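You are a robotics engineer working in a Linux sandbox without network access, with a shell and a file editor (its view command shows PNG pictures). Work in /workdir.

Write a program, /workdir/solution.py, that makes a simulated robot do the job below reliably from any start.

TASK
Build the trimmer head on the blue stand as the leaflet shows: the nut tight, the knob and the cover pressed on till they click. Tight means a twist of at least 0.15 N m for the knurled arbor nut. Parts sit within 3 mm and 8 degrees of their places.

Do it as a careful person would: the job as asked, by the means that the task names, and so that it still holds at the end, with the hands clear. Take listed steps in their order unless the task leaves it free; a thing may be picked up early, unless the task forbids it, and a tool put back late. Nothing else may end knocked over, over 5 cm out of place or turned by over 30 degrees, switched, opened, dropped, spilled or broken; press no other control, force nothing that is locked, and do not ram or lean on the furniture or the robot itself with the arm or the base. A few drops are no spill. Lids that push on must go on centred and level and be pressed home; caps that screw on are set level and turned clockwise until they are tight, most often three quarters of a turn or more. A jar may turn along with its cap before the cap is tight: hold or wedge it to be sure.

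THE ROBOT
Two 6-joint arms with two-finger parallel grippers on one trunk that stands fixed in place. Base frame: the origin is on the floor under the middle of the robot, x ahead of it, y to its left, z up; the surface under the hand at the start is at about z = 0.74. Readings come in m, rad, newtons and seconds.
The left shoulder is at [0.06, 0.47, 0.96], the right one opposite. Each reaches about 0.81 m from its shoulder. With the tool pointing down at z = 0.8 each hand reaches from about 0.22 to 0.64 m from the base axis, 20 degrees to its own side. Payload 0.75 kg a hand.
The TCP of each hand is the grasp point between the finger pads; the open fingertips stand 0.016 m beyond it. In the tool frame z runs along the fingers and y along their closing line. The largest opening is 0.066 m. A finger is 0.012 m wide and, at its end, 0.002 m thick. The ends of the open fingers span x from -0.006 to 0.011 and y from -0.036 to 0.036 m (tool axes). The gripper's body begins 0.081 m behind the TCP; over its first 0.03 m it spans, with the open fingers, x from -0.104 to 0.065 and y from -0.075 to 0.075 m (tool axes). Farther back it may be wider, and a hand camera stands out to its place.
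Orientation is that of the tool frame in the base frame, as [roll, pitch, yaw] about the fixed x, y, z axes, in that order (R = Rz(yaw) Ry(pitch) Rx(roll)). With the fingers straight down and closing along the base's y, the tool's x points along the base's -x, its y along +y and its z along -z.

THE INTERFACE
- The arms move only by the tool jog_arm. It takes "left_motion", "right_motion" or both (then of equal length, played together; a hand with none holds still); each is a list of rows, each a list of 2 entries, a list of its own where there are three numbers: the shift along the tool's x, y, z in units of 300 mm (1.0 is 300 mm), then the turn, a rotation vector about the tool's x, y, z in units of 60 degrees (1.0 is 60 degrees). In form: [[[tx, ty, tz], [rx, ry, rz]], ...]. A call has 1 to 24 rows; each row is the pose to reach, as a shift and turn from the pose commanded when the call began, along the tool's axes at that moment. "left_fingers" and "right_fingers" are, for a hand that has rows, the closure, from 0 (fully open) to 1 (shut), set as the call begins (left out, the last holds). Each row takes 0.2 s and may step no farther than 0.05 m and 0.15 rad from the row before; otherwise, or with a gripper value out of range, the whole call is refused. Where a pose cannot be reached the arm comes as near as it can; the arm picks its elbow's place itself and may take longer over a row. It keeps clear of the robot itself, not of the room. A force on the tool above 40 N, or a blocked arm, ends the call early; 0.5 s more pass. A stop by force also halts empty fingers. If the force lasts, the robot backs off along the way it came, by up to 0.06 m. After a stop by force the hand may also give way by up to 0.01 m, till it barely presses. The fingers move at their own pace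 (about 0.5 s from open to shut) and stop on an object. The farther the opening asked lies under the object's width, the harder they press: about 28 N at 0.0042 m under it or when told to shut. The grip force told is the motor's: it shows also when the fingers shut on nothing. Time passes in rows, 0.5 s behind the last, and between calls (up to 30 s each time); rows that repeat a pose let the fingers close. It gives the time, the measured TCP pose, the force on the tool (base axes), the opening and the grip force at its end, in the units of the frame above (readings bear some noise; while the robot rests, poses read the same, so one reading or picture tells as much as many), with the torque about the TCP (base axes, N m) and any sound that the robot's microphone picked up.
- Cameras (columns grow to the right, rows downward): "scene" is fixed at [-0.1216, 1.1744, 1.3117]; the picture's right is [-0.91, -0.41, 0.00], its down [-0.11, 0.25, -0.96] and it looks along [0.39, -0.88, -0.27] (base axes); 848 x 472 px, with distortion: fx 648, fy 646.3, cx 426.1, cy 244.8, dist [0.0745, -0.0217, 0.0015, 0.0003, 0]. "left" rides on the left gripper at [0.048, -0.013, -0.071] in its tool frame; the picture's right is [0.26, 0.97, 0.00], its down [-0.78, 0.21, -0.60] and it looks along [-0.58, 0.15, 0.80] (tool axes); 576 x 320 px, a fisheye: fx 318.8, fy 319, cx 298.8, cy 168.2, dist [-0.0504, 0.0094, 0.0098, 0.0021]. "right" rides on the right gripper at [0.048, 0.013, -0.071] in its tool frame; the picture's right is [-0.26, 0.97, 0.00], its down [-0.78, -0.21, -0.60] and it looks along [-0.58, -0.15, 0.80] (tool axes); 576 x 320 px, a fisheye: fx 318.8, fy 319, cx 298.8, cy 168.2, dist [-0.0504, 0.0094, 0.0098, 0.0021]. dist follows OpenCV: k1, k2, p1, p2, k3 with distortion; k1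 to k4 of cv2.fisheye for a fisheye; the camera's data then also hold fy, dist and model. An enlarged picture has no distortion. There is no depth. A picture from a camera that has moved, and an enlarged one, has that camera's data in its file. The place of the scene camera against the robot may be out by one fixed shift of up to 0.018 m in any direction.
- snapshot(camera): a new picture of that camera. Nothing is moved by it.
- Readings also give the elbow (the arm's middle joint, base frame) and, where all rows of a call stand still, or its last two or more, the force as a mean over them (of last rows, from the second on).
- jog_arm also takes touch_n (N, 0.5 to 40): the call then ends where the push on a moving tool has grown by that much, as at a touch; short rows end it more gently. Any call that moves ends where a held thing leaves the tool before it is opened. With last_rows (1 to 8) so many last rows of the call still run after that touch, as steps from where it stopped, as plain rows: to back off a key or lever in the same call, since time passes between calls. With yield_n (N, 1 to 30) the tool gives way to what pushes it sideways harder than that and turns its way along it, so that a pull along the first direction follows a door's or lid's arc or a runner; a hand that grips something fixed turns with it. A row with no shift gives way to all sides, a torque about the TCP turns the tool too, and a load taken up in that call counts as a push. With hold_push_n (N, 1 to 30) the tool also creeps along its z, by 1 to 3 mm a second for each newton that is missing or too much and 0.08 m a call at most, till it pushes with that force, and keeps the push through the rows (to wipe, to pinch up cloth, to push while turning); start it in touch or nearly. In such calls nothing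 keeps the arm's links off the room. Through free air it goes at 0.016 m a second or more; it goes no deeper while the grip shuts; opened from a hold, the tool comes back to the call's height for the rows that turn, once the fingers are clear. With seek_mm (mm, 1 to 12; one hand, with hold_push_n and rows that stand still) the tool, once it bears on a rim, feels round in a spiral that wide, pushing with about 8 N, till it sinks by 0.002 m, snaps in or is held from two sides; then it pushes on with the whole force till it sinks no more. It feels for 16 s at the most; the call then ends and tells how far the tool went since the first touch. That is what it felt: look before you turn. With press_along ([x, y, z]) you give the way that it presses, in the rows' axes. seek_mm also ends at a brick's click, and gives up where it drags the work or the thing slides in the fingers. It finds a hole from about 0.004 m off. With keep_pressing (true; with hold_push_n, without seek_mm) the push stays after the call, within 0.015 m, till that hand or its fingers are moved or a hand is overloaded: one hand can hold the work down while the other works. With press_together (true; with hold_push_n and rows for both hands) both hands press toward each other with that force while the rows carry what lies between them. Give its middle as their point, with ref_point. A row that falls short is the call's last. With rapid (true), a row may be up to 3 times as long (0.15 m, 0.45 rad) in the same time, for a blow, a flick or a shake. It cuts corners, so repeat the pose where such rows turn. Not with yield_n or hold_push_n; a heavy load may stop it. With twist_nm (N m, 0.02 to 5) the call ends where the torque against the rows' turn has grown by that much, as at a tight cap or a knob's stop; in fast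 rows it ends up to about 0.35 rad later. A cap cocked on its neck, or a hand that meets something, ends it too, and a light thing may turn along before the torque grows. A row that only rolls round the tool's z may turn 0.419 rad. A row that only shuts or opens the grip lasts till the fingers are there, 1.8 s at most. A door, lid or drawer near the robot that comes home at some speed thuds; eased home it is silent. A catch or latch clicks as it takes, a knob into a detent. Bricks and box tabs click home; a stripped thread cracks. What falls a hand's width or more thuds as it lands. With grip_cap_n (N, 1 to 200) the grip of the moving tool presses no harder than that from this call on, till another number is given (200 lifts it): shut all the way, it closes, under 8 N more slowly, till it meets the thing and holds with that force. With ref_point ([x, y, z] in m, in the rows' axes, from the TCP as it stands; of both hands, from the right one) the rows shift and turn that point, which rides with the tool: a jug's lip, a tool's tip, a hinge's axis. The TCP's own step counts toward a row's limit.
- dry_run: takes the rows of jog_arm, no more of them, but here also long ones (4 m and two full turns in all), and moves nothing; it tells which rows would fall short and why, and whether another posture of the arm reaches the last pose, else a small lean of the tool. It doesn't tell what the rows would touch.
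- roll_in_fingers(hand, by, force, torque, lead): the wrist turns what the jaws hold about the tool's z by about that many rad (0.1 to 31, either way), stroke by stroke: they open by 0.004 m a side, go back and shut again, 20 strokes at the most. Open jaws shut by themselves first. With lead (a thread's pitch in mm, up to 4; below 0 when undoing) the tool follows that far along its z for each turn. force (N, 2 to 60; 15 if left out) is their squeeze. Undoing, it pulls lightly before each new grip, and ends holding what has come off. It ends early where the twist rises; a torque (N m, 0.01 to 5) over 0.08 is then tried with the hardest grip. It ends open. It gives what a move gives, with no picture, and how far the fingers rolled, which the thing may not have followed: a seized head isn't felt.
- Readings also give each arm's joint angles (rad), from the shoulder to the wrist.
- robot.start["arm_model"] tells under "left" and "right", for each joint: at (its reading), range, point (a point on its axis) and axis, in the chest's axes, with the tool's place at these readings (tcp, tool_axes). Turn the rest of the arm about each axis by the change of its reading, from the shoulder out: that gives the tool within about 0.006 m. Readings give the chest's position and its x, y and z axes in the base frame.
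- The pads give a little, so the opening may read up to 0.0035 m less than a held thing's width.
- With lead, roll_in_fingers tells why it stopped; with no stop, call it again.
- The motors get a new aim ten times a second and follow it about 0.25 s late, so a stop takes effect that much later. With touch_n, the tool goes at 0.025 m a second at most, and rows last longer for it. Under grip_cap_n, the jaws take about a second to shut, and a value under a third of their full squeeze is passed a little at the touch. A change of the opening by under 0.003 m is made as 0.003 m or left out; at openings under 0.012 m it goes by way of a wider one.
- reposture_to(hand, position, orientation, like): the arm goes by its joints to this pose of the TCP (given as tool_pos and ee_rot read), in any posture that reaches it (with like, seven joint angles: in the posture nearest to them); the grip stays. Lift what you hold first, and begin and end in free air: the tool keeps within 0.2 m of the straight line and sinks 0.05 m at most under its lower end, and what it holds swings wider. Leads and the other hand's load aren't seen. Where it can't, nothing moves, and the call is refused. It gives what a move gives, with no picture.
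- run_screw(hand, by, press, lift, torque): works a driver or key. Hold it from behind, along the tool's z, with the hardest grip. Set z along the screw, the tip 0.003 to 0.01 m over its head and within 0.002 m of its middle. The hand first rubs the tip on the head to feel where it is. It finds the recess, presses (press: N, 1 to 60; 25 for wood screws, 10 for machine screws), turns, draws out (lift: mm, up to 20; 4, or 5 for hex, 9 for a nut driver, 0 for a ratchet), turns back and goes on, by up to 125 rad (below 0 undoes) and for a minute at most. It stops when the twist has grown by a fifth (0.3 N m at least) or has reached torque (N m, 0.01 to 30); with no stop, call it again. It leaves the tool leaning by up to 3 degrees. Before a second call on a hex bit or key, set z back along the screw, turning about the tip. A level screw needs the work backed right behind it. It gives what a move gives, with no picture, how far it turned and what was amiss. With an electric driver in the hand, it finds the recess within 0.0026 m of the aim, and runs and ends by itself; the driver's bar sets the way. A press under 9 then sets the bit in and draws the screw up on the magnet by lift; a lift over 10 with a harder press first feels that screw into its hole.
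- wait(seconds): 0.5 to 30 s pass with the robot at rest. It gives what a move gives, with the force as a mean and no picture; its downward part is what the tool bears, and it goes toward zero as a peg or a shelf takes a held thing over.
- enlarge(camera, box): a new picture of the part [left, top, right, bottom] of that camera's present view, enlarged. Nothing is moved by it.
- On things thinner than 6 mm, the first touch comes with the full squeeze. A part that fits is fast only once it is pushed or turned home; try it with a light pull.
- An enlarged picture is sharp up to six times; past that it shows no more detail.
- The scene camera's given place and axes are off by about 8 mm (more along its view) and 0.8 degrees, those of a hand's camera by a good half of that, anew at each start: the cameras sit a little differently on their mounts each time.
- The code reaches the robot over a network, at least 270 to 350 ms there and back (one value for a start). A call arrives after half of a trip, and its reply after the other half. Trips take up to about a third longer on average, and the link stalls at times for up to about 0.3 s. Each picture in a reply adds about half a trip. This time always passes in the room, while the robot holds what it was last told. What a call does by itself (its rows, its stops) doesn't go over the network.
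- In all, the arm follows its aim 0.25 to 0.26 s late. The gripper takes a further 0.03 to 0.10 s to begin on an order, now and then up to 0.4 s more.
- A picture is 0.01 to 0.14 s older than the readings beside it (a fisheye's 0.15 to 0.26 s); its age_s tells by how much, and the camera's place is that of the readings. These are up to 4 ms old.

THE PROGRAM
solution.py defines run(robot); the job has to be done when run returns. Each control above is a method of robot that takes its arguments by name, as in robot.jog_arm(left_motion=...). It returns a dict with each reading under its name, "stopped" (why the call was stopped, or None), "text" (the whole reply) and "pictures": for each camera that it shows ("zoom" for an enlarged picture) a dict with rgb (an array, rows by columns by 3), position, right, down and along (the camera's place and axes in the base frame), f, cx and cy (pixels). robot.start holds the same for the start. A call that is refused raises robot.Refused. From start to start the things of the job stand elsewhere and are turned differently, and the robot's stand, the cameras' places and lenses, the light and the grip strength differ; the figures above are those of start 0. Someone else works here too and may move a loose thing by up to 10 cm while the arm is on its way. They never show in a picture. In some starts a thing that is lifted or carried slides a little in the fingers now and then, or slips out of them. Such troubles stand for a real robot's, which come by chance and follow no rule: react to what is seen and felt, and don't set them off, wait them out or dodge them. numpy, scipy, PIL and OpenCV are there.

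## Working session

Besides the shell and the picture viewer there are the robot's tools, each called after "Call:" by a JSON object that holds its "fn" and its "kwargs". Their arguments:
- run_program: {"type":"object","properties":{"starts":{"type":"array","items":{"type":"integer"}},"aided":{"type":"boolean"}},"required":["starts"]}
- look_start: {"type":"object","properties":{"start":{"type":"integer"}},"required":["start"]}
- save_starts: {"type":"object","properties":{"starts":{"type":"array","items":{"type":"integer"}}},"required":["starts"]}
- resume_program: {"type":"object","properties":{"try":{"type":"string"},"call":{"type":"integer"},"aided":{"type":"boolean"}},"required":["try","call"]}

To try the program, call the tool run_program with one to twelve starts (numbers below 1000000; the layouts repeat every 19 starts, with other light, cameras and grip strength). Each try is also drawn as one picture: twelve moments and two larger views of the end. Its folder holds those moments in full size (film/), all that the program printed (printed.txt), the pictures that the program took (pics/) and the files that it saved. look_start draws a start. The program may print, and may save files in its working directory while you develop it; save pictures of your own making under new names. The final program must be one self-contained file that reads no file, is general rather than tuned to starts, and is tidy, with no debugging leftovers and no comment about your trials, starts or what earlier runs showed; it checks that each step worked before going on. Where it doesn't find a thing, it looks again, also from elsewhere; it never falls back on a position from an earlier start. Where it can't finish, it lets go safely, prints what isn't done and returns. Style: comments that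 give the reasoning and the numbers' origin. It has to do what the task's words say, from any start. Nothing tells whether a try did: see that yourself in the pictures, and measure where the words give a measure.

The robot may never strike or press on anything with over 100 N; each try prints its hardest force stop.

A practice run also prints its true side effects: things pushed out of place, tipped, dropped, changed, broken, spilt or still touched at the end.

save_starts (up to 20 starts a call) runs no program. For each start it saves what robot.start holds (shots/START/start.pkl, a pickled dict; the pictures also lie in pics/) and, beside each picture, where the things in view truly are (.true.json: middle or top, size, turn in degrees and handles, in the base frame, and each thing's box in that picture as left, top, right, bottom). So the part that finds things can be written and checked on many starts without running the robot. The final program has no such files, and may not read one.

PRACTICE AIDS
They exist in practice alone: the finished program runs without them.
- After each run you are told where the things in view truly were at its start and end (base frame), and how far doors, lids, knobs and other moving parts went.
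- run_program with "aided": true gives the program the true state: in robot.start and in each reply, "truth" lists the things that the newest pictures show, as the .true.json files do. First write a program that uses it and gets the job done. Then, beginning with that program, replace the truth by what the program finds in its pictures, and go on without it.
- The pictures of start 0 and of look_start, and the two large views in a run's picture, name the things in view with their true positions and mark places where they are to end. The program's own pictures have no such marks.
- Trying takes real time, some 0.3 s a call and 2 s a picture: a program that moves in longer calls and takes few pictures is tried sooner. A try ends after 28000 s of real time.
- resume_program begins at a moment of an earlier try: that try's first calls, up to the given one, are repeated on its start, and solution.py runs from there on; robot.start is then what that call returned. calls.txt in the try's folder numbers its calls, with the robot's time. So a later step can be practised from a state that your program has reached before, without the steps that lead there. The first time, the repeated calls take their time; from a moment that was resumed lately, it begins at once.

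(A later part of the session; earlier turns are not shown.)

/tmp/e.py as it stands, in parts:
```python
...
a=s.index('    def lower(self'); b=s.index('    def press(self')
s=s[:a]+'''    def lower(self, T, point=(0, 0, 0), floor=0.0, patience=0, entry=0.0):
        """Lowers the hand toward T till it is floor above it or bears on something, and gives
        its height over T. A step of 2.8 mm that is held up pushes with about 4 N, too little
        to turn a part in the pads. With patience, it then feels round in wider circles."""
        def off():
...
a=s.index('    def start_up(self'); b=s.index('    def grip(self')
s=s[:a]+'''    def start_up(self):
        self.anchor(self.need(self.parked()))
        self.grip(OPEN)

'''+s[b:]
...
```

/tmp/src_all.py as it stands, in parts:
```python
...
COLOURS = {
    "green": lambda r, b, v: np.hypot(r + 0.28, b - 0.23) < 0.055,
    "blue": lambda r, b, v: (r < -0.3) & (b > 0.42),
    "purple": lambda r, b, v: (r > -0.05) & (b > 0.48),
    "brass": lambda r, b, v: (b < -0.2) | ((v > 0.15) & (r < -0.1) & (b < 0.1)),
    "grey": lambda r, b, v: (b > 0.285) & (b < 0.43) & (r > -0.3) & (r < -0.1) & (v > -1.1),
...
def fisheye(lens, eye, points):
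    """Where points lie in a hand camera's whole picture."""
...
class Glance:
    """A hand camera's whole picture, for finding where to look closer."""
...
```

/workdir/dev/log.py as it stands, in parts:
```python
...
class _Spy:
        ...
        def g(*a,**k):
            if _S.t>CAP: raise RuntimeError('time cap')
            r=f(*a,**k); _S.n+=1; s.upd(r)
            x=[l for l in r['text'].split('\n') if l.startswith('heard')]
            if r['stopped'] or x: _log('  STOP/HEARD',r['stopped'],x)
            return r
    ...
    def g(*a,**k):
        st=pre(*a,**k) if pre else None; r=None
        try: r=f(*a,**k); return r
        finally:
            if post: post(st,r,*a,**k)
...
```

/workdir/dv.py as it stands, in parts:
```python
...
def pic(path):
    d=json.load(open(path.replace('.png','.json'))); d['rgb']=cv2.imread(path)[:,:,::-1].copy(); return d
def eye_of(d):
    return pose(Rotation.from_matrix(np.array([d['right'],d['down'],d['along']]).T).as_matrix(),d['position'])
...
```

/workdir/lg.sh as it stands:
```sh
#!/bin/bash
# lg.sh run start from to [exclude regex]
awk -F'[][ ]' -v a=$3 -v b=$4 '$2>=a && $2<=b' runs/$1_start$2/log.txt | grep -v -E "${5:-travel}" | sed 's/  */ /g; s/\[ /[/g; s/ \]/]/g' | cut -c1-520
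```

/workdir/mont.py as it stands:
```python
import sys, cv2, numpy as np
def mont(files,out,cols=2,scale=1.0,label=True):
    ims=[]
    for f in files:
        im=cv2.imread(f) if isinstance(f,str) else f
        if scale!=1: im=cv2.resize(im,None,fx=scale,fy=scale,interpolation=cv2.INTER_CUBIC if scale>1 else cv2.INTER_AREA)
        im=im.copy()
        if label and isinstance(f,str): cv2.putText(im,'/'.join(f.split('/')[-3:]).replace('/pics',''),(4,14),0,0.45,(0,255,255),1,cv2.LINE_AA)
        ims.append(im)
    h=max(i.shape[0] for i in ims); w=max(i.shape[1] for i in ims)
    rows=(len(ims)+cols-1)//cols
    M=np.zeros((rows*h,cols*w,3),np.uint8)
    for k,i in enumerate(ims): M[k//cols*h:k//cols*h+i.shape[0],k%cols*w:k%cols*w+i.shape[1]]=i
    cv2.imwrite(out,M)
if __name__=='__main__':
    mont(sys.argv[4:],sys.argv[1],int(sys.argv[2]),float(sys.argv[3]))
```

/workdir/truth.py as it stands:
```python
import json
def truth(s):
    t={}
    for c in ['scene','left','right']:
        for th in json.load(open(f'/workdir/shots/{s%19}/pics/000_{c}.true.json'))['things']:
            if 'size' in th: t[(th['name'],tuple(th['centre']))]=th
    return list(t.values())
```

Call:
{"fn": "run_program", "kwargs": {"starts": [0,1,3,5,7,9,11,12,17,4,8,13], "aided": true}}

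```text
start 0: the program ran to its end; ended at 443 s after 171 calls; force stops 0; side effects: none; picture: runs/031_start0/film.png
truly, at the start (base frame, m): arbor stand middle [0.446, 0.033, 0.766], turned -2.0 degrees; head housing middle [0.525, 0.275, 0.77], turned -133.0 degrees; line eyelet middle [0.324, 0.24, 0.745], turned 158.0 degrees; line eyelet middle [0.327, 0.016, 0.75], turned -173.0 degrees; clamp washer middle [0.43, 0.35, 0.758], turned -114.0 degrees; bump spring middle [0.346, -0.144, 0.763], turned 82.0 degrees; wound line spool middle [0.445, -0.172, 0.774], turned 46.0 degrees; knurled arbor nut middle [0.449, 0.172, 0.757], turned -102.0 degrees; bump knob middle [0.287, -0.103, 0.757], turned -65.0 degrees; head cover middle [0.413, -0.292, 0.761], turned -100.0 degrees; housing board middle [0.458, 0.272, 0.748], turned -114.0 degrees; spool board middle [0.376, -0.194, 0.744], turned -97.0 degrees
truly, at the end (base frame, m): arbor stand middle [0.398, 0.054, 0.766], turned 1.0 degrees; head housing middle [0.398, 0.054, 0.791], turned -179.0 degrees; line eyelet middle [0.324, 0.24, 0.745], turned 158.0 degrees; line eyelet middle [0.327, 0.016, 0.75], turned -173.0 degrees; clamp washer middle [0.43, 0.35, 0.758], turned -114.0 degrees; bump spring middle [0.346, -0.144, 0.763], turned 82.0 degrees; wound line spool middle [0.445, -0.172, 0.774], turned 46.0 degrees; knurled arbor nut middle [0.449, 0.172, 0.757], turned -102.0 degrees; bump knob middle [0.287, -0.103, 0.757], turned -65.0 degrees; head cover middle [0.413, -0.292, 0.761], turned -100.0 degrees; green work t-shirt middle [0.611, -0.506, 0.8], its own corners (two of the hem, then the upper outer ends) [[0.656, -0.427, 0.747], [0.633, -0.465, 0.746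], [0.577, -0.426, 0.763], [0.594, -0.423, 0.746]], the middle of its top edge [0.601, -0.524, 0.841], 10% lying open; housing board middle [0.458, 0.272, 0.748], turned -114.0 degrees; small laundry basket middle [0.606, -0.513, 0.785], turned -97.0 degrees; spool board middle [0.376, -0.194, 0.744], turned -97.0 degrees
Not done: washer, nut, eyelet, eyelet, spring, spool, knob, cover. Last trouble: there is no way to take the washer from where it lies
 shover20/56[-40  19] hou:l10/47 >10/52+ !156 e is no way to take the washer from wher! !158 e is no way to take the washer from wher! !160 e is no way to take the washer from wher! !162 e is no way to take the washer from wher! !164 e is no way to take the washer from wher! !166 e is no way to take the washer from wher! !168 e is no way to take the washer from wher! !170 e is no way to take the washer from wher! T=442 n=171 cpu=68

start 1: the program ran to its end; ended at 2308 s after 975 calls; force stops 2, the hardest at 43 N; side effects: none; picture: runs/031_start1/film.png
truly, at the start (base frame, m): arbor stand middle [0.508, -0.002, 0.766], turned 177.0 degrees; head housing middle [0.499, 0.142, 0.77], turned 179.0 degrees; line eyelet middle [0.331, 0.199, 0.749], turned -101.0 degrees; line eyelet middle [0.421, 0.127, 0.75], turned -49.0 degrees; clamp washer middle [0.388, 0.309, 0.758], turned -92.0 degrees; bump spring middle [0.342, -0.307, 0.763], turned -42.0 degrees; wound line spool middle [0.528, -0.148, 0.772], turned -130.0 degrees; knurled arbor nut middle [0.376, 0.072, 0.748], turned -169.0 degrees; bump knob middle [0.353, -0.104, 0.76], turned 176.0 degrees; head cover middle [0.447, -0.287, 0.761], turned -177.0 degrees; housing board middle [0.444, 0.247, 0.748], turned -92.0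 degrees; spool board middle [0.426, -0.213, 0.744], turned -92.0 degrees; trimmer head leaflet middle [0.706, -0.016, 0.873], turned -90.0 degrees
truly, at the end (base frame, m): arbor stand middle [0.432, 0.019, 0.766], turned 171.0 degrees; head housing middle [0.433, 0.019, 0.791], turned 170.0 degrees; line eyelet middle [0.387, 0.027, 0.793], turned -10.0 degrees; bump knob middle [0.432, 0.02, 0.835], turned 139.0 degrees; head cover middle [0.433, 0.019, 0.817], turned 158.0 degrees; housing board middle [0.443, 0.248, 0.748], turned -92.0 degrees; spool board middle [0.426, -0.213, 0.744], turned -92.0 degrees
RuntimeError: time cap

 nut:l0/51 _0/40 shover30/56[-120   30] !120  arm was blocked; the commanded pose is ! !125 stand is not where it was! shover30/55[-109   19] hou:l10/51 >13/50 hou:l0/52 >1/51 hou:l0/51 >0/53+ was:l0/37 >1/54+ nut:l0/40 >0/55 T9.0+ eye:l0/39 _1/46 eye:l50/41 !441 eyelet is not where it was! eye:l50/41 !449 eyelet is not where it was! eye:l50/41 !457 eyelet is not where it was! eye:l50/41 !465 eyelet is not where it was! eye:l50/41 !473 eyelet is not where it was! eye:l50/41 !481 eyelet is not where it was! eye:l50/41 !489 eyelet is not where it was! eye:l50/41 >41/48+ eye:l0/50 >1/52+ spr:r20/33 >19/53+ spo:r18/53 >30/50+ kno:r20/42 >20/53+ cov:r20/40 >19/53+ shovel18/45[139 -31] !758  force on the tool passed its limit at 4! !762 stand is not where it was! shovel18/45[128 -28] !882  force on the tool passed its limit at 4! !886 stand is not where it was! T=2308 n=975 cpu=243

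start 3: the program ran to its end; ended at 1451 s after 660 calls; force stops 1, the hardest at 40 N; side effects: none; picture: runs/031_start3/film.png
truly, at the start (base frame, m): arbor stand middle [0.478, -0.036, 0.766], turned 93.0 degrees; head housing middle [0.54, 0.22, 0.77], turned 73.0 degrees; line eyelet middle [0.531, 0.118, 0.759], turned 72.0 degrees; line eyelet middle [0.391, 0.119, 0.759], turned -130.0 degrees; clamp washer middle [0.393, 0.262, 0.758], turned -86.0 degrees; bump spring middle [0.397, -0.198, 0.763], turned 42.0 degrees; wound line spool middle [0.566, -0.155, 0.774], turned -78.0 degrees; knurled arbor nut middle [0.443, 0.099, 0.757], turned -72.0 degrees; bump knob middle [0.415, -0.262, 0.76], turned 79.0 degrees; head cover middle [0.537, -0.327, 0.761], turned 121.0 degrees; housing board middle [0.455, 0.206, 0.748], turned -86.0 degrees; spool board middle [0.484, -0.253, 0.744], turned -86.0 degrees
truly, at the end (base frame, m): arbor stand middle [0.33, 0.012, 0.766], turned 88.0 degrees; head housing middle [0.33, 0.012, 0.791], turned 89.0 degrees; line eyelet middle [0.331, 0.058, 0.793], turned 89.0 degrees; line eyelet middle [0.329, -0.033, 0.793], turned 89.0 degrees; wound line spool middle [0.33, 0.011, 0.807], turned -73.0 degrees; bump knob middle [0.33, 0.011, 0.835], turned 45.0 degrees; head cover middle [0.33, 0.012, 0.817], turned 166.0 degrees; spool board middle [0.484, -0.253, 0.744], turned -86.0 degrees; housing board middle [0.455, 0.206, 0.748], turned -86.0 degrees
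Not done: the stand's return to its place. Last trouble: there is no room to push the stand back
 shover20/54[-70 -10] hou:l20/47 >19/53+ was:l20/36 >20/55+ nut:l20/47 >20/54 T9.0+ eye:l20/52 >20/54+ eye:l0/48 _1/52 eye:r0/53 >1/52+ spr:r10/40 >10/51+ spo:r20/53 >19/48+ kno:r10/39 >10/52+ cov:r10/46 >11/51 cov:r10/52 >6/53 !578 stand is not where it was! !580  force on the tool passed its limit at 4! >6/54+ !644 e is no room to push the stand back! !646 e is no room to push the stand back! !648 e is no room to push the stand back! !650 e is no room to push the stand back! !652 e is no room to push the stand back! !654 e is no room to push the stand back! !656 e is no room to push the stand back! !658 e is no room to push the stand back! T=1451 n=660 cpu=136

start 5: the program ran to its end; ended at 437 s after 180 calls; force stops 0; side effects: none; picture: runs/031_start5/film.png
truly, at the start (base frame, m): arbor stand middle [0.56, 0.057, 0.766], turned 104.0 degrees; head housing middle [0.52, 0.361, 0.769], turned 168.0 degrees; line eyelet middle [0.56, 0.213, 0.745], turned 110.0 degrees; line eyelet middle [0.427, 0.099, 0.75], turned 134.0 degrees; clamp washer middle [0.368, 0.332, 0.758], turned -77.0 degrees; bump spring middle [0.498, -0.08, 0.763], turned 98.0 degrees; wound line spool middle [0.585, -0.101, 0.774], turned -80.0 degrees; knurled arbor nut middle [0.416, 0.157, 0.748], turned 140.0 degrees; bump knob middle [0.472, -0.162, 0.76], turned 103.0 degrees; head cover middle [0.625, -0.217, 0.761], turned 176.0 degrees; housing board middle [0.438, 0.287, 0.748], turned -77.0 degrees; spool board middle [0.56, -0.166, 0.744], turned -80.0 degrees
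truly, at the end (base frame, m): arbor stand middle [0.464, 0.086, 0.766], turned 106.0 degrees; head housing middle [0.464, 0.086, 0.791], turned 104.0 degrees; line eyelet middle [0.56, 0.213, 0.745], turned 110.0 degrees; line eyelet middle [0.506, 0.225, 0.759], turned 149.0 degrees; clamp washer middle [0.368, 0.332, 0.758], turned -77.0 degrees; bump spring middle [0.498, -0.08, 0.763], turned 98.0 degrees; wound line spool middle [0.585, -0.101, 0.774], turned -80.0 degrees; knurled arbor nut middle [0.416, 0.157, 0.748], turned 140.0 degrees; bump knob middle [0.472, -0.162, 0.76], turned 103.0 degrees; head cover middle [0.625, -0.217, 0.761], turned 176.0 degrees; housing board middle [0.438, 0.287, 0.748], turned -77.0 degrees
Not done: washer, nut, eyelet, eyelet, spring, spool, knob, cover. Last trouble: there is no way to take the washer from where it lies
 eye:l0/53F _0/51 shovel30/57[-150  -10] !117 stand is not where it was! hou:l10/46 >21/48+ !165 e is no way to take the washer from wher! !167 e is no way to take the washer from wher! !169 e is no way to take the washer from wher! !171 e is no way to take the washer from wher! !173 e is no way to take the washer from wher! !175 e is no way to take the washer from wher! !177 e is no way to take the washer from wher! !179 e is no way to take the washer from wher! T=436 n=180 cpu=74

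start 7: the program ran to its end; ended at 2303 s after 955 calls; force stops 0; side effects: head cover is still touched; picture: runs/031_start7/film.png
truly, at the start (base frame, m): arbor stand middle [0.491, -0.013, 0.766], turned -174.0 degrees; head housing middle [0.507, 0.311, 0.769], turned 1.0 degrees; line eyelet middle [0.363, 0.217, 0.759], turned 134.0 degrees; line eyelet middle [0.448, 0.146, 0.759], turned 95.0 degrees; clamp washer middle [0.352, 0.276, 0.758], turned -78.0 degrees; bump spring middle [0.401, -0.126, 0.753], turned -145.0 degrees; wound line spool middle [0.541, -0.161, 0.774], turned -72.0 degrees; knurled arbor nut middle [0.394, 0.001, 0.748], turned 85.0 degrees; bump knob middle [0.458, -0.24, 0.76], turned -166.0 degrees; head cover middle [0.537, -0.339, 0.761], turned 7.0 degrees; housing board middle [0.422, 0.23, 0.748], turned -78.0 degrees; spool board middle [0.527, -0.229, 0.744], turned -72.0 degrees; trimmer head leaflet middle [0.719, 0.097, 0.873], turned -84.0 degrees
truly, at the end (base frame, m): arbor stand middle [0.304, -0.051, 0.766], turned 168.0 degrees; head housing middle [0.305, -0.051, 0.791], turned 169.0 degrees; line eyelet middle [0.349, -0.06, 0.793], turned -11.0 degrees; line eyelet middle [0.26, -0.043, 0.793], turned -11.0 degrees; clamp washer middle [0.305, -0.051, 0.776], turned -175.0 degrees; bump spring middle [0.305, -0.05, 0.792], turned 38.0 degrees; wound line spool middle [0.304, -0.051, 0.807], turned -49.0 degrees; knurled arbor nut middle [0.304, -0.051, 0.786], turned 41.0 degrees; bump knob middle [0.304, -0.051, 0.835], turned 170.0 degrees; head cover middle [0.31, 0.472, 1.028], turned 140.0 degrees; spool board middle [0.527, -0.229, 0.744], turned -72.0 degrees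; housing board middle [0.421, 0.233, 0.748], turned -79.0 degrees
RuntimeError: time cap

 nut:l10/54 !97 nut slipped out of the fingers! nut:r10/54 _8/48 !139 stand is not where it was! shovel20/56[-140  -30] hou:l10/53 >1/52+ was:l10/34 >10/52+ nut:r20/46 >21/52 T9.0+ eye:l0/51 >0/53+ eye:l20/39 >20/54+ spr:r0/48 _0/48 spr:l45/54 _46/52 spr:l10/42 >9/52+ spo:r20/50 >22/51+ kno:r20/42 >21/52+ cov:r20/44 >23/51 cov:l10/52 >6/54 !700 stand is not where it was! !793 stand is nowhere to be seen! !881 stand is nowhere to be seen! T=2303 n=955 cpu=229

start 9: the program ran to its end; ended at 1398 s after 614 calls; force stops 0; side effects: none; picture: runs/031_start9/film.png
truly, at the start (base frame, m): arbor stand middle [0.348, -0.153, 0.766], turned -34.0 degrees; head housing middle [0.537, 0.127, 0.77], turned -103.0 degrees; line eyelet middle [0.534, -0.049, 0.745], turned 70.0 degrees; line eyelet middle [0.357, -0.027, 0.75], turned 76.0 degrees; clamp washer middle [0.407, 0.143, 0.758], turned -104.0 degrees; bump spring middle [0.264, -0.401, 0.763], turned 37.0 degrees; wound line spool middle [0.388, -0.314, 0.774], turned -87.0 degrees; knurled arbor nut middle [0.432, 0.052, 0.757], turned 75.0 degrees; bump knob middle [0.25, -0.459, 0.76], turned -126.0 degrees; head cover middle [0.374, -0.438, 0.761], turned -104.0 degrees; housing board middle [0.448, 0.071, 0.748], turned -104.0 degrees; spool board middle [0.353, -0.379, 0.744], turned -104.0 degrees; trimmer head leaflet middle [0.648, -0.248, 0.873], turned -99.0 degrees; green work t-shirt middle [0.541, -0.72, 0.8], its own corners (two of the hem, then the upper outer ends) [[0.595, -0.646, 0.747], [0.568, -0.681, 0.746], [0.516, -0.636, 0.763], [0.534, -0.634, 0.746]], the middle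 of its top edge [0.529, -0.736, 0.841], 10% lying open; small laundry basket middle [0.535, -0.725, 0.785], turned -104.0 degrees
truly, at the end (base frame, m): arbor stand middle [0.348, -0.153, 0.766], turned -34.0 degrees; head housing middle [0.347, -0.153, 0.791], turned 147.0 degrees; line eyelet middle [0.309, -0.128, 0.793], turned -33.0 degrees; line eyelet middle [0.386, -0.177, 0.793], turned 147.0 degrees; clamp washer middle [0.347, -0.153, 0.776], turned -161.0 degrees; bump spring middle [0.348, -0.153, 0.792], turned 79.0 degrees; wound line spool middle [0.348, -0.153, 0.807], turned -64.0 degrees; knurled arbor nut middle [0.348, -0.153, 0.786], turned -98.0 degrees; bump knob middle [0.348, -0.153, 0.835], turned -82.0 degrees; head cover middle [0.347, -0.153, 0.817], turned -99.0 degrees; spool board middle [0.353, -0.379, 0.744], turned -104.0 degrees; green work t-shirt middle [0.541, -0.72, 0.8], its own corners (two of the hem, then the upper outer ends) [[0.595, -0.646, 0.747], [0.568, -0.681, 0.746], [0.516, -0.636, 0.763], [0.534, -0.634, 0.746]], the middle of its top edge [0.529, -0.736, 0.841], 10% lying open; small laundry basket middle [0.535, -0.725, 0.785], turned -104.0 degrees
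truly, parts that move: brown shipping carton front bottom flap turns from 90 (shut) to 0 (open) degrees: 0 at the start, 0 to 0 on the way, 0 at the end
 hou:l40/57 >39/55+ was:l0/48 _1/51 was:r0/55 >1/42+ nut:r20/56 >20/50 T9.0+ eye:l45/57F _44/47 eye:r45/54F _46/52 eye:r0/54 >1/42+ eye:r0/53 >1/44+ spr:r10/25 >11/47+ spo:r0/36 >1/43+ kno:r10/22 >10/47+ cov:r0/31 >1/43+ T=1398 n=614 cpu=109

start 11: the program ran to its end; ended at 1291 s after 571 calls; force stops 0; side effects: none; picture: runs/031_start11/film.png
truly, at the start (base frame, m): arbor stand middle [0.349, -0.038, 0.766], turned 19.0 degrees; head housing middle [0.422, 0.274, 0.77], turned 1.0 degrees; line eyelet middle [0.483, 0.053, 0.745], turned -174.0 degrees; line eyelet middle [0.328, 0.128, 0.759], turned 114.0 degrees; clamp washer middle [0.308, 0.233, 0.758], turned -85.0 degrees; bump spring middle [0.321, -0.259, 0.763], turned -119.0 degrees; wound line spool middle [0.406, -0.185, 0.774], turned 140.0 degrees; knurled arbor nut middle [0.399, 0.149, 0.757], turned -152.0 degrees; bump knob middle [0.325, -0.377, 0.76], turned -179.0 degrees; head cover middle [0.447, -0.328, 0.761], turned -87.0 degrees; spool board middle [0.409, -0.278, 0.744], turned -87.0 degrees; housing board middle [0.371, 0.178, 0.748], turned -85.0 degrees; trimmer head leaflet middle [0.655, -0.031, 0.873], turned -88.0 degrees
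truly, at the end (base frame, m): arbor stand middle [0.349, -0.038, 0.766], turned 19.0 degrees; head housing middle [0.349, -0.038, 0.791], turned 18.0 degrees; line eyelet middle [0.307, -0.052, 0.793], turned 18.0 degrees; line eyelet middle [0.393, -0.024, 0.793], turned 18.0 degrees; clamp washer middle [0.349, -0.037, 0.776], turned -169.0 degrees; bump spring middle [0.35, -0.037, 0.792], turned -99.0 degrees; wound line spool middle [0.35, -0.037, 0.807], turned 165.0 degrees; knurled arbor nut middle [0.349, -0.038, 0.786], turned -122.0 degrees; bump knob middle [0.35, -0.037, 0.835], turned -155.0 degrees; head cover middle [0.349, -0.038, 0.817], turned -62.0 degrees; spool board middle [0.409, -0.278, 0.744], turned -87.0 degrees; grey work shorts middle [0.622, 0.492, 0.78], its own corners (two of the hem, then the upper outer ends) [[0.588, 0.434, 0.747], [0.692, 0.405, 0.746], [0.675, 0.593, 0.747], [0.556, 0.513, 0.746]], the middle of its top edge [0.53, 0.573, 0.746], 20% lying open; small laundry basket middle [0.624, 0.492, 0.785], turned -85.0 degrees; housing board middle [0.371, 0.178, 0.748], turned -85.0 degrees
 hou:l10/38 >10/53+ was:l10/34 >10/55+ nut:l20/43 >20/52 T9.0+ eye:l10/58E _9/42 eye:l40/49F _51/53 eye:l10/44 >10/55+ eye:l20/42 >19/53+ spr:r0/34 >1/53+ spo:r0/45 >2/52+ kno:r0/28 >0/53+ cov:r0/41 !523 cover is not where it was! cov:r0/40 >1/53+ T=1291 n=571 cpu=100

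start 12: the program ran to its end; ended at 383 s after 155 calls; force stops 0; side effects: none; picture: runs/031_start12/film.png
truly, at the start (base frame, m): arbor stand middle [0.477, -0.2, 0.766], turned -31.0 degrees; head housing middle [0.541, 0.044, 0.77], turned 108.0 degrees; line eyelet middle [0.563, -0.094, 0.749], turned -110.0 degrees; line eyelet middle [0.379, -0.044, 0.759], turned 114.0 degrees; clamp washer middle [0.439, 0.113, 0.758], turned -104.0 degrees; bump spring middle [0.261, -0.465, 0.763], turned -97.0 degrees; wound line spool middle [0.419, -0.321, 0.774], turned -16.0 degrees; knurled arbor nut middle [0.452, -0.081, 0.748], turned -68.0 degrees; bump knob middle [0.3, -0.42, 0.76], turned -104.0 degrees; head cover middle [0.406, -0.53, 0.758], turned 158.0 degrees; housing board middle [0.48, 0.04, 0.748], turned -104.0 degrees; spool board middle [0.365, -0.405, 0.744], turned -104.0 degrees
truly, at the end (base frame, m): arbor stand middle [0.477, -0.2, 0.766], turned -31.0 degrees; head housing middle [0.478, -0.2, 0.791], turned 148.0 degrees; line eyelet middle [0.563, -0.094, 0.749], turned -110.0 degrees; line eyelet middle [0.379, -0.045, 0.759], turned 114.0 degrees; clamp washer middle [0.456, 0.134, 0.75], turned -124.0 degrees; bump spring middle [0.261, -0.465, 0.763], turned -97.0 degrees; wound line spool middle [0.419, -0.321, 0.774], turned -16.0 degrees; knurled arbor nut middle [0.452, -0.081, 0.748], turned -68.0 degrees; bump knob middle [0.3, -0.42, 0.76], turned -104.0 degrees; head cover middle [0.406, -0.53, 0.758], turned 158.0 degrees; spool board middle [0.365, -0.405, 0.744], turned -104.0 degrees
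Not done: washer, nut, eyelet, eyelet, spring, spool, knob, cover. Last trouble: there is no way to take the washer from where it lies
 hou:r40/57 >40/45+ was:l0/52 !139 fingers did not close on the washer as p! !142 e is no way to take the washer from wher! !144 e is no way to take the washer from wher! !146 e is no way to take the washer from wher! !148 e is no way to take the washer from wher! !150 e is no way to take the washer from wher! !152 e is no way to take the washer from wher! !154 e is no way to take the washer from wher! T=383 n=155 cpu=56

start 17: the program ran to its end; ended at 541 s after 196 calls; force stops 0; side effects: none; picture: runs/031_start17/film.png
truly, at the start (base frame, m): arbor stand middle [0.453, -0.088, 0.766], turned 131.0 degrees; head housing middle [0.493, 0.127, 0.769], turned -14.0 degrees; line eyelet middle [0.323, 0.169, 0.759], turned 76.0 degrees; line eyelet middle [0.314, -0.009, 0.75], turned -101.0 degrees; clamp washer middle [0.342, 0.209, 0.758], turned -94.0 degrees; bump spring middle [0.252, -0.364, 0.754], turned 74.0 degrees; wound line spool middle [0.433, -0.264, 0.774], turned -176.0 degrees; knurled arbor nut middle [0.399, 0.077, 0.757], turned 79.0 degrees; bump knob middle [0.318, -0.193, 0.758], turned -15.0 degrees; head cover middle [0.274, -0.295, 0.76], turned 177.0 degrees; housing board middle [0.396, 0.146, 0.748], turned -94.0 degrees; spool board middle [0.368, -0.313, 0.744], turned -94.0 degrees; trimmer head leaflet middle [0.675, -0.082, 0.873], turned -95.0 degrees
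truly, at the end (base frame, m): arbor stand middle [0.453, -0.088, 0.766], turned 131.0 degrees; head housing middle [0.453, -0.089, 0.791], turned -49.0 degrees; line eyelet middle [0.323, 0.169, 0.759], turned 76.0 degrees; line eyelet middle [0.314, -0.009, 0.75], turned -101.0 degrees; clamp washer middle [0.29, 0.062, 0.747], turned -100.0 degrees; bump spring middle [0.252, -0.364, 0.754], turned 74.0 degrees; wound line spool middle [0.433, -0.264, 0.774], turned -176.0 degrees; knurled arbor nut middle [0.399, 0.077, 0.757], turned 79.0 degrees; bump knob middle [0.318, -0.193, 0.758], turned -15.0 degrees; head cover middle [0.274, -0.295, 0.76], turned 177.0 degrees; spool board middle [0.368, -0.313, 0.744], turned -94.0 degrees; green work t-shirt middle [0.634, -0.613, 0.8], its own corners (two of the hem, then the upper outer ends) [[0.673, -0.531, 0.747], [0.653, -0.571, 0.746], [0.594, -0.536, 0.763], [0.611, -0.531, 0.746]], the middle of its top edge [0.625, -0.632, 0.841], 10% lying open; small laundry basket middle [0.629, -0.62, 0.785], turned -94.0 degrees; housing board middle [0.396, 0.146, 0.748], turned -94.0 degrees
Not done: washer, nut, eyelet, eyelet, spring, spool, knob, cover. Last trouble: there is no way to take the washer from where it lies
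 hou:l30/45 >39/54+ was:l0/39 _0/50 !171 washer slipped out of the fingers! !183 e is no way to take the washer from wher! !185 e is no way to take the washer from wher! !187 e is no way to take the washer from wher! !189 e is no way to take the washer from wher! !191 e is no way to take the washer from wher! !193 e is no way to take the washer from wher! !195 e is no way to take the washer from wher! T=541 n=196 cpu=112

start 4: the program ran to its end; ended at 2040 s after 839 calls; force stops 2, the hardest at 40 N; side effects: none; picture: runs/031_start4/film.png
truly, at the start (base frame, m): arbor stand middle [0.554, 0.057, 0.766], turned 129.0 degrees; head housing middle [0.605, 0.345, 0.768], turned -75.0 degrees; line eyelet middle [0.445, 0.379, 0.759], turned 24.0 degrees; line eyelet middle [0.435, 0.019, 0.75], turned -100.0 degrees; clamp washer middle [0.444, 0.336, 0.758], turned -86.0 degrees; bump spring middle [0.43, -0.257, 0.763], turned 104.0 degrees; wound line spool middle [0.601, -0.111, 0.773], turned -63.0 degrees; knurled arbor nut middle [0.459, 0.188, 0.757], turned 123.0 degrees; bump knob middle [0.414, -0.056, 0.757], turned -96.0 degrees; head cover middle [0.561, -0.283, 0.759], turned 97.0 degrees; housing board middle [0.505, 0.28, 0.748], turned -86.0 degrees; spool board middle [0.501, -0.176, 0.744], turned -91.0 degrees
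truly, at the end (base frame, m): arbor stand middle [0.552, 0.065, 0.766], turned 121.0 degrees; head housing middle [0.552, 0.065, 0.791], turned -56.0 degrees; line eyelet middle [0.526, 0.102, 0.793], turned -56.0 degrees; wound line spool middle [0.55, 0.065, 0.807], turned 1.0 degrees; bump knob middle [0.55, 0.065, 0.835], turned -105.0 degrees; head cover middle [0.552, 0.065, 0.817], turned -149.0 degrees; housing board middle [0.505, 0.28, 0.748], turned -86.0 degrees
 eye:l20/53 _19/53 shovel30/57[-130    0] hou:l10/53 >10/53+ was:l10/38 >10/51+ nut:l10/45 >11/51 T9.0+ eye:l10/56 >12/50+ eye:l0/39F _0/44 eye:r30/54 >30/53+ spr:r30/41 >30/54+ spo:r28/55 >40/53+ !523 knob is not where it was! kno:r30/47 >31/54+ cov:r21/53 >30/54+ shovel18/46[138  -3] !636  force on the tool passed its limit at 4! !640 stand is not where it was! shovel18/46[110 -14] !751  force on the tool passed its limit at 4! !755 stand is not where it was! shovel18/48[74 -9] T=2040 n=839 cpu=190

start 8: the program ran to its end; ended at 2307 s after 973 calls; force stops 1, the hardest at 40 N; side effects: head cover is still touched; picture: runs/031_start8/film.png
truly, at the start (base frame, m): arbor stand middle [0.49, -0.019, 0.766], turned -101.0 degrees; head housing middle [0.602, 0.26, 0.77], turned -15.0 degrees; line eyelet middle [0.611, 0.137, 0.759], turned 153.0 degrees; line eyelet middle [0.515, 0.076, 0.75], turned 83.0 degrees; clamp washer middle [0.495, 0.269, 0.758], turned -100.0 degrees; bump spring middle [0.395, -0.144, 0.763], turned 19.0 degrees; wound line spool middle [0.52, -0.156, 0.774], turned 157.0 degrees; knurled arbor nut middle [0.504, 0.188, 0.757], turned -124.0 degrees; bump knob middle [0.356, -0.272, 0.758], turned 30.0 degrees; head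 cover middle [0.479, -0.372, 0.761], turned -35.0 degrees; spool board middle [0.457, -0.253, 0.744], turned -100.0 degrees; housing board middle [0.541, 0.199, 0.748], turned -100.0 degrees
truly, at the end (base frame, m): arbor stand middle [0.379, -0.035, 0.766], turned -92.0 degrees; head housing middle [0.38, -0.035, 0.791], turned -92.0 degrees; line eyelet middle [0.378, -0.08, 0.793], turned 88.0 degrees; line eyelet middle [0.382, 0.011, 0.793], turned 88.0 degrees; wound line spool middle [0.381, -0.037, 0.807], turned 170.0 degrees; bump knob middle [0.381, -0.037, 0.835], turned -82.0 degrees; head cover middle [0.305, -0.474, 1.03], turned 138.0 degrees; housing board middle [0.541, 0.199, 0.748], turned -100.0 degrees; spool board middle [0.457, -0.253, 0.744], turned -100.0 degrees
RuntimeError: time cap

 shovel30/56[-90 -20] !106  arm was blocked; the commanded pose is ! !111 stand is not where it was! shovel30/55[-70 -20] hou:l20/54 >20/54+ was:l20/44 >20/55+ nut:l20/46 >20/55 T9.0+ eye:l20/54 >20/54+ eye:l30/54F _31/48 eye:r0/49 >0/51+ spr:r10/44 >11/51+ spo:r10/53 >11/51+ kno:r14/32 >10/52+ cov:r3/43 >11/54 cov:r10/52 >6/53 !636 stand is not where it was! !638  force on the tool passed its limit at 4! !725 stand is nowhere to be seen! !808 stand is nowhere to be seen! !891 stand is nowhere to be seen! T=2307 n=973 cpu=239

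start 13: the program ran to its end; ended at 2099 s after 842 calls; force stops 1, the hardest at 40 N; side effects: none; picture: runs/031_start13/film.png
truly, at the start (base frame, m): arbor stand middle [0.468, 0.041, 0.766], turned -99.0 degrees; head housing middle [0.528, 0.201, 0.768], turned 45.0 degrees; line eyelet middle [0.45, 0.39, 0.75], turned -93.0 degrees; line eyelet middle [0.362, 0.194, 0.759], turned 174.0 degrees; clamp washer middle [0.374, 0.32, 0.758], turned -93.0 degrees; bump spring middle [0.425, -0.134, 0.763], turned 89.0 degrees; wound line spool middle [0.509, -0.1, 0.774], turned 9.0 degrees; knurled arbor nut middle [0.43, 0.213, 0.757], turned 152.0 degrees; bump knob middle [0.329, -0.229, 0.758], turned 42.0 degrees; head cover middle [0.485, -0.231, 0.761], turned -174.0 degrees; housing board middle [0.429, 0.257, 0.748], turned -93.0 degrees; spool board middle [0.426, -0.189, 0.744], turned -91.0 degrees; trimmer head leaflet middle [0.728, 0.038, 0.873], turned -97.0 degrees; grey work shorts middle [0.711, 0.558, 0.78], its own corners (two of the hem, then the upper outer ends) [[0.671, 0.504, 0.747], [0.772, 0.465, 0.746], [0.773, 0.654, 0.747], [0.647, 0.586, 0.746]], the middle of its top edge [0.627, 0.648, 0.746], 20% lying open
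truly, at the end (base frame, m): arbor stand middle [0.482, 0.035, 0.766], turned -104.0 degrees; head housing middle [0.483, 0.034, 0.791], turned 77.0 degrees; line eyelet middle [0.493, 0.078, 0.793], turned 77.0 degrees; line eyelet middle [0.472, -0.01, 0.793], turned -103.0 degrees; wound line spool middle [0.481, 0.035, 0.807], turned 38.0 degrees; bump knob middle [0.481, 0.035, 0.835], turned -79.0 degrees; head cover middle [0.483, 0.034, 0.817], turned -105.0 degrees; housing board middle [0.429, 0.257, 0.748], turned -93.0 degrees; spool board middle [0.426, -0.189, 0.744], turned -91.0 degrees
 shovel20/54[-70   0] hou:l10/53 >1/52+ was:l0/35 >1/55+ nut:l10/42 >10/51 T9.0+ eye:l20/42F _20/42 eye:l0/37 >0/52+ eye:l20/38 >19/53+ spr:r20/43 >21/53+ spo:r20/51 >20/54+ kno:r4/35 >21/54+ cov:r20/43 >19/54+ shovel11/48[90 -1] !573  force on the tool passed its limit at 4! !577 stand is not where it was! !697 stand is nowhere to be seen! shovel11/49[90 -1] T=2099 n=842 cpu=227
```

```bash
cd /workdir; sed -i 's/cut -c1-520/cut -c1-${W:-170}/' lg.sh; ./lg.sh 031 0 155 156; ./lg.sh 031 5 164 165; ./lg.sh 031 12 126 142 'travel|lower'; ./lg.sh 031 17 171 183 'travel|glance'; echo; ./lg.sh 031 3 556 566 'travel|lower|tips'; ./lg.sh 031 8 612 624 'travel|lower|tips'; grep -h -B1 "MOUNTED cover" runs/031*/log.txt | grep see | cut -c1-110
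```

```text
[156 409] see r was0.67/80 d [0.9 0.6 1.8 0.3 2.4 0.2] err [31. -480.5 11.5] tilt 64/0 yaw 5/-114 
[156 409] ## !156 e is no way to take the washer from wher!
[165 397] see l was0.44/74 was0.08/175 was0.51/111 d [4.8 -10.9 -5.4 0.5 -2.3 0.1] err [151.1 110. -2.8] tilt 61/0 yaw -13/-77 
[165 397] ## !165 e is no way to take the washer from wher!
[127 320] see l was0.85/178 d [0.4 -0.5 0.1 -0. -0. -0.] err [-3.5 2.5 1.] tilt 0/0 yaw 0/-104 
[127 320] ## was:l0/52
[129 324] see l was0.83/175 d [0.4 -0.5 0.4 -0. 0. -0.] err [-3.1 2. 1.4] tilt 0/0 yaw 0/-104 
[138 344] grip 0.0 26.1 [1.3 -0.5 0.]
[139 346] ## !139 fingers did not close on the washer as p!
[142 351] see l was0.07/180 was0.12/183 was0.73/94 d [-8. -0.9 7.1 82.3 -20.8 1.2] err [-28.5 -21.3 15.1] tilt 85/0 yaw -12/-124 
[142 351] ## !142 e is no way to take the washer from wher!
[171 474] anchor [-0.6 1.1 -0.1 0.2 0.1 0.1] 1.0 s
[171 474] ## !171 washer slipped out of the fingers!
[179 494] examine [554. -140. 746.5] was0.11/185 was0.35/130 NO
[181 498] examine [504. -172. 746.5] was0.09/175 was0.55/101 spr0.08/200 spr0.11/194 spr0.07/190 spr0.08/183 err [192.8 -231.8 -3.4] tilt 67/20 yaw 5/-100
[183 504] see r was0.52/95 was0.10/177 was0.50/102 d [1.6 -3.7 0.8 -0.5 -1.8 1.] err [194.4 -235.4 -2.5] tilt 66/20 yaw 5/-100 
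[183 504] ## !183 e is no way to take the washer from wher!

[559 1216] STOP/HEARD None ['heard: snap']
[565 1225] see r sta0.55/485 sta0.55/490 sta0.53/468 sta0.56/483 d [0.2 -1.3 5.2 0.2 -0.3 -1.7] err [-3.3 1.6 4.6] tilt 0/0 yaw 95/97 
[566 1225] see r cov0.70/239 d [0.7 0.7 -5.2 -0.3 0.3 -0.] err [-2.7 2.5 -0.1] tilt 0/0 yaw 50/166 
[566 1225] ## cov:r10/52
[615 1404] STOP/HEARD None ['heard: snap']
[621 1416] see r sta0.53/471 sta0.54/477 sta0.51/468 sta0.52/461 d [0.5 0.1 4.5 0. -0.3 31.9] err [2. -0.1 3.7] tilt 0/0 yaw 126/-94 
[622 1416] see r cov0.69/256 d [0.6 0.8 -5.2 -0.2 0.2 0.] err [2.7 1.5 -0.8] tilt 0/0 yaw -112/-175 
[622 1416] ## cov:r10/52
[624 1423] see r cov0.67/202 d [0.5 -0.5 0.1 0. -0. 0.] err [3.3 0.9 -0.7] tilt 0/0 yaw -112/-175 
[737 1650]   see r cov0.77/359 d [ 0.1 -0.2  0.3 -0.1  0.   0. ] err [2.7 2.7 1.7] tilt 0/0 yaw -22/161 
[569 1280]   see r cov0.76/353 d [ 0.1  0.  -0.1 -0.2  0.2  0. ] err [ 4.3 -0.7 -0. ] tilt 0/0 yaw 27/-62 
[551 1257]   see r cov0.73/367 d [-0.1  0.1 -0.2 -0.   0.2  0. ] err [ 4.4 -2.1 -1.5] tilt 0/0 yaw 71/-102 
[642 1404]   see r cov0.75/352 d [ 0.1  0.2 -0.4 -0.3 -0.   0. ] err [-2.6  2.4  0. ] tilt 0/0 yaw 50/166 
[612 1394]   see r cov0.71/348 d [-0.   0.2 -0.1 -0.1  0.   0. ] err [-1.6  0.1 -0.5] tilt 0/0 yaw 104/-145 
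[613 1390]   see r cov0.73/351 d [-0.   0.1  0.3 -0.   0.1  0. ] err [-4.7 -0.8 -0.1] tilt 0/0 yaw 5/-99 
```

```bash
cd /workdir && grep -h "was0" runs/031_start0/log.txt runs/031_start5/log.txt | grep examine | sed 's/  */ /g; s/spr0[^ ]* //g' | cut -c1-130; python3 mont.py v/a.png 4 0.45 runs/031_start0/o_0156.jpg runs/031_start5/o_0165.jpg runs/031_start12/o_0142.jpg runs/031_start17/o_0183.jpg runs/031_start3/o_0565.jpg runs/031_start1/o_0441.jpg runs/031_start12/o_0129.jpg runs/031_start17/o_0179.jpg; ./lg.sh 031 12 130 138 | tail -2; W=400 ./lg.sh 031 12 137 137
```

```text
[56 141] examine [ 458. -188. 746.5] was0.20/178 was0.29/179 NO
[58 145] examine [ 454. -156. 746.5] was0.21/178 was0.53/74 err [ 30. -481.1 9.8] tilt 61/0 yaw 4/-114
[59 144] examine [618. -96. 746.5] was0.18/180 was0.27/168 NO
[61 147] examine [ 578. -120. 746.5] was0.15/164 was0.33/87 NO
[65 159] examine [506. 470. 746.5] was0.11/177 was0.55/102 err [146.4 120.9 2.5] tilt 63/0 yaw -15/-77
[137 343] lower |[-0.1 -0.5 10.6] F-1 |[0.2 -0.5 9.8] F1 |[0.6 -1. 6.9] F3 |[0. 0.2 6.2] F0 |[-0.9 1.1 2.] F1 |[-0.1 0.3 0.7] F1
[138 344] grip 0.0 26.1 [1.3 -0.5 0.]
[137 343] lower |[-0.1 -0.5 10.6] F-1 |[0.2 -0.5 9.8] F1 |[0.6 -1. 6.9] F3 |[0. 0.2 6.2] F0 |[-0.9 1.1 2.] F1 |[-0.1 0.3 0.7] F1
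```

View /workdir/v/a.png

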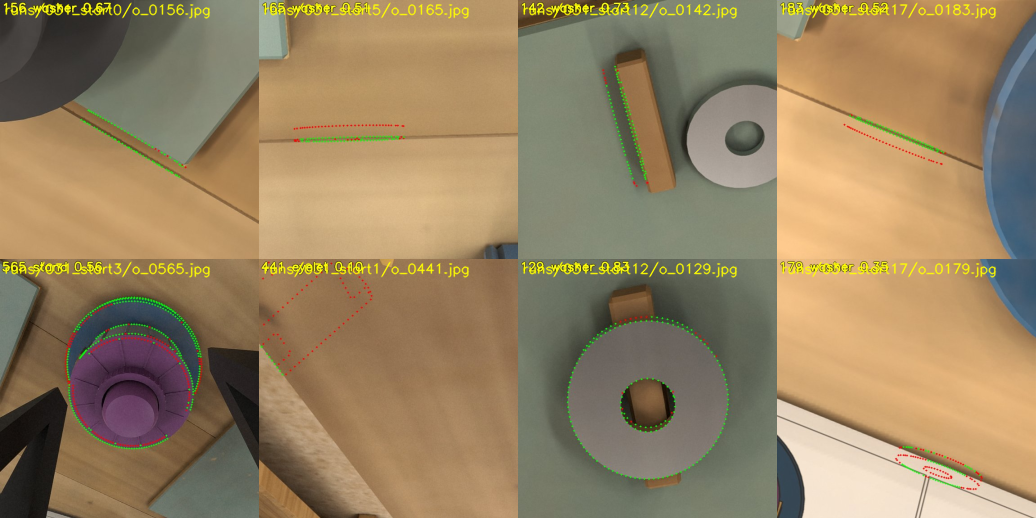

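```bash
cd /workdir && cat src/25_colour.py
```

```text
# ------------------------------------------------------------------- clues by colour

# Tests on a pixel's log red / green (r), log blue / green (b) and log brightness (v), each less
# that of the wooden table, which takes out the light and the camera's cast. The bounds lie
# midway between the values measured on the parts and on what is round them.
COLOURS = {
    "green": lambda r, b, v: np.hypot(r + 0.28, b - 0.23) < 0.055,
    "blue": lambda r, b, v: (r < -0.3) & (b > 0.42),
    "purple": lambda r, b, v: (r > -0.05) & (b > 0.48),
    "brass": lambda r, b, v: (b < -0.2) | ((v > 0.15) & (r < -0.1) & (b < 0.1)),
    "grey": lambda r, b, v: (b > 0.285) & (b < 0.43) & (r > -0.3) & (r < -0.1) & (v > -1.1),
    "black": lambda r, b, v: (b > 0.2) & (r < -0.1) & (v < -0.5),
    "wire": lambda r, b, v: (np.abs(v - cv2.medianBlur(v, 5)) > 0.05) & (r < 0) & (b > 0) & (b < 0.43),
}
CELL = 0.002
GRID = np.mgrid[0.15:0.9:CELL, -0.75:0.75:CELL].transpose(1, 2, 0)     # the table, seen from above


def fisheye(lens, eye, points):
    """Where points lie in a hand camera's whole picture."""
    c = apply(inv(eye), points)
    aside = np.linalg.norm(c[..., :2], axis=-1, keepdims=True) + 1e-12
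    angle = np.minimum(np.arctan2(aside, c[..., 2:]), 1.4)
    bent = angle * np.polyval(list(lens["dist"])[::-1] + [1], angle ** 2)
    return [lens["cx"], lens["cy"]] + lens["f"] * bent * c[..., :2] / aside


def free_pixels(lens, eye, screens):
    """The part of a hand camera's whole picture that these (shape, pose) pairs leave free."""
    free = np.ones(lens["rgb"].shape[:2], np.uint8)
    for shape, T in screens:
        for lump in shape.lumps:
            cv2.fillConvexPoly(free, cv2.convexHull(fisheye(lens, eye, apply(T, lump)).astype(np.int32)), 0)
    return cv2.erode(free, np.ones((13, 13)))


def sampled(mask, pixels):
    return cv2.remap(mask.astype(np.float32), pixels.astype(np.float32), None, cv2.INTER_LINEAR)


class Glance:
    """A hand camera's whole picture, for finding where to look closer."""

    def __init__(self, picture, eye, screens):
        self.lens, self.eye = picture, eye
        log = np.log(cv2.GaussianBlur(picture["rgb"], (0, 0), 0.6).astype(np.float32) + 8)
        tints = np.array([log[..., 0] - log[..., 1], log[..., 2] - log[..., 1], log.mean(2)])
        wood = (tints[0] > 0.1) & (tints[1] < -0.2) & (tints[1] > -0.7)
        usual = np.array([0.2, -0.34, 5.0], np.float32)
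        self.tints = tints - (np.median(tints[:, wood], 1) if wood.mean() > 0.03 else usual)[:, None, None]
        self.free = free_pixels(picture, eye, screens)

    def from_above(self, colour, z):
        """Where on the level plane at z the picture shows that colour (None: anything)."""
        mask = self.free * COLOURS[colour](*self.tints) if colour else self.free
        return sampled(mask, fisheye(self.lens, self.eye, np.dstack([GRID, np.full(GRID.shape[:2], z)])))

    def clues(self, shape):
        """Patches of the part's colour and size, as (strength, point); a full one has 0.45."""
        z = TABLE + 5 * MM + min(shape.height / 2, 0.02) * (shape.colour != "blue")
        patch = self.from_above(shape.colour, z)
        if shape.colour in ("blue", "wire"):    # fills in the stand's grey hub and the spring's bore
            patch = cv2.morphologyEx(patch, cv2.MORPH_CLOSE, disc(0.5 * shape.radius / CELL))
        size = 0.6 * shape.extent / CELL
        match = cv2.GaussianBlur(patch, (0, 0), size) - cv2.GaussianBlur(patch, (0, 0), 2 * size)
        peaks = (match == cv2.dilate(match, disc(4))) & (match > 0.04)
        return [(float(strength), np.r_[xy, z]) for strength, xy in zip(match[peaks], GRID[peaks])]


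def disc(radius):
    return cv2.getStructuringElement(cv2.MORPH_ELLIPSE, (2 * int(radius) + 1,) * 2)


def find_boards(glances):
    """The green boards, as (shape, pose) pairs."""
    green, seen = (sum(glance.from_above(colour, BOARD_TOP) for glance in glances) for colour in ("green", None))
    mask = cv2.morphologyEx((green > 0.3 * np.maximum(seen, 1)).astype(np.uint8), cv2.MORPH_OPEN, disc(3))
    count, labels = cv2.connectedComponents(mask)
    boards = []
    for label in range(1, count):
        cells = GRID[labels == label]
        if len(cells) * CELL ** 2 > 0.012:      # a board has 0.04 square metres, less what lies on it
            middle, sides, degrees = cv2.minAreaRect((cells / MM).astype(np.float32))
            boards.append((slab("board", *np.add(sides, 2), 9),
                           shift(*np.multiply(middle, MM), TABLE) @ spin(degrees * DEG)))
    return boards
```

```bash
cd /workdir && ./lg.sh 031 17 171 178 'anchor' | cut -c1-90; t(){ ./lg.sh 031 $1 $2 $3 | grep -E "tips|dragged" | sed -E 's/^\[[0-9]+ [0-9]+\] //; s/tips //; s/\.[0-9]?//g' | tr '\n' ';'; echo; echo; }; t 8 90 135; t 13 560 575;  t 13 810 842; t 4 625 637; grep -h dragged runs/031*/log.txt | sed 's/  */ /g' | cut -d' ' -f4-7 | tr '\n' ' '
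```

```text
[171 474] ## !171 washer slipped out of the fingers!
[171 474] travel l [269.1 19.9 752.2] miss [-0.2 4.2 25.7] drift [0. -3. -3. -1. 1. 0.]
[173 479] travel l [211.4 74.1 1014.6] miss [-0.8 -0.6 0.5] drift [-2. -2. -3. -1. 1. 1.]
[175 481] glance pic 58
[177 488] travel l [310. 470. 1030.] miss [1.6 1.6 -0.7] drift [-1. -2. -0. 0. 1. -0.]
[178 494] travel r [491.2 -160.3 930.] miss [0.3 3.3 2.9] drift [-4. -1. 4. 2. -2. 2.]
[492 -19 761] F [12 -11 -0] w 41;[491 -18 761] F [13 -3 -0] w 41;[485 -18 761] F [2 11 2] w 40;[484 -19 761] F [15 2 3] w 40;[477 -24 759] F [-1 1 2] w 40;dragged [-15 -3 0];

[332 49 752] F [-2 5 1] w 65;[333 48 751] F [-10 11 8] w 65;[333 48 750] F [-14 6 8] w 65;[338 47 752] F [-14 0 5] w 65;[361 53 755] F [-13 2 6] w 65;[363 49 755] F [1 -3 2] w 65;

[345 34 749] F [-4 5 1] w 65;[345 34 747] F [-9 9 5] w 65;[346 34 747] F [-10 2 4] w 65;[367 40 748] F [-5 -5 -1] w 65;[373 38 746] F [-16 10 5] w 65;[383 36 747] F [-16 9 2] w 65;[394 34 747] F [-16 7 2] w 65;[407 34 748] F [-16 8 2] w 65;[420 33 747] F [-15 7 1] w 65;[426 32 747] F [-15 7 4] w 65;[425 33 747] F [2 -2 0] w 65;dragged [-2 -3 0];

[358 73 750] F [-4 5 2] w 66;[360 69 749] F [-11 7 4] w 66;[360 69 749] F [-12 1 3] w 66;[361 69 749] F [-16 2 3] w 66;[386 80 751] F [-10 0 3] w 66;[399 77 756] F [-23 16 20] w 66;[405 74 757] F [-0 0 0] w 66;

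[-47.9 21.7 0. ] [-16. 5.9 0. ] [-129.8 29.4 0. ] [-118.7 26.7 0. ] [-118.7 26.7 0. ] [-80.7 0.9 0. ] [-80.7 0.9 0. ] [-2.6 -3.2 0. ] [-81.3 -5.5 0. ] [-128.7 3.4 0. ] [-101. 13.1 0. ] [-65. 7.8 0. ] [0.4 4.8 0. ] [0. 0. 0.] [-140.9 -32.7 0. ] [-15. -3.6 0. ] [-88.8 -22.1 0. ] 
```

```bash
cd /workdir && cat > t16.py <<'E'
from dv import *
f=sorted(glob.glob('/workdir/runs/031_start17/pics/*.png'),key=lambda f:int(f.split('/')[-1].split('_')[0]))[2+58]
d=pic(f); g=Glance(d,eye_of(d),[])
u=fisheye(d,g.eye,np.array([.29,.062,.747])).astype(int); print(f,u)
im=d['rgb'][:,:,::-1].copy(); m=im.copy(); m[COLOURS['grey'](*g.tints)]=(0,0,255); cv2.circle(m,tuple(u.tolist()),30,(0,255,0))
cv2.imwrite('v/a.png',np.hstack([im,m])[:,:])
E
python3 t16.py
```

```text
/workdir/runs/031_start17/pics/210_left.png [341  95]
```

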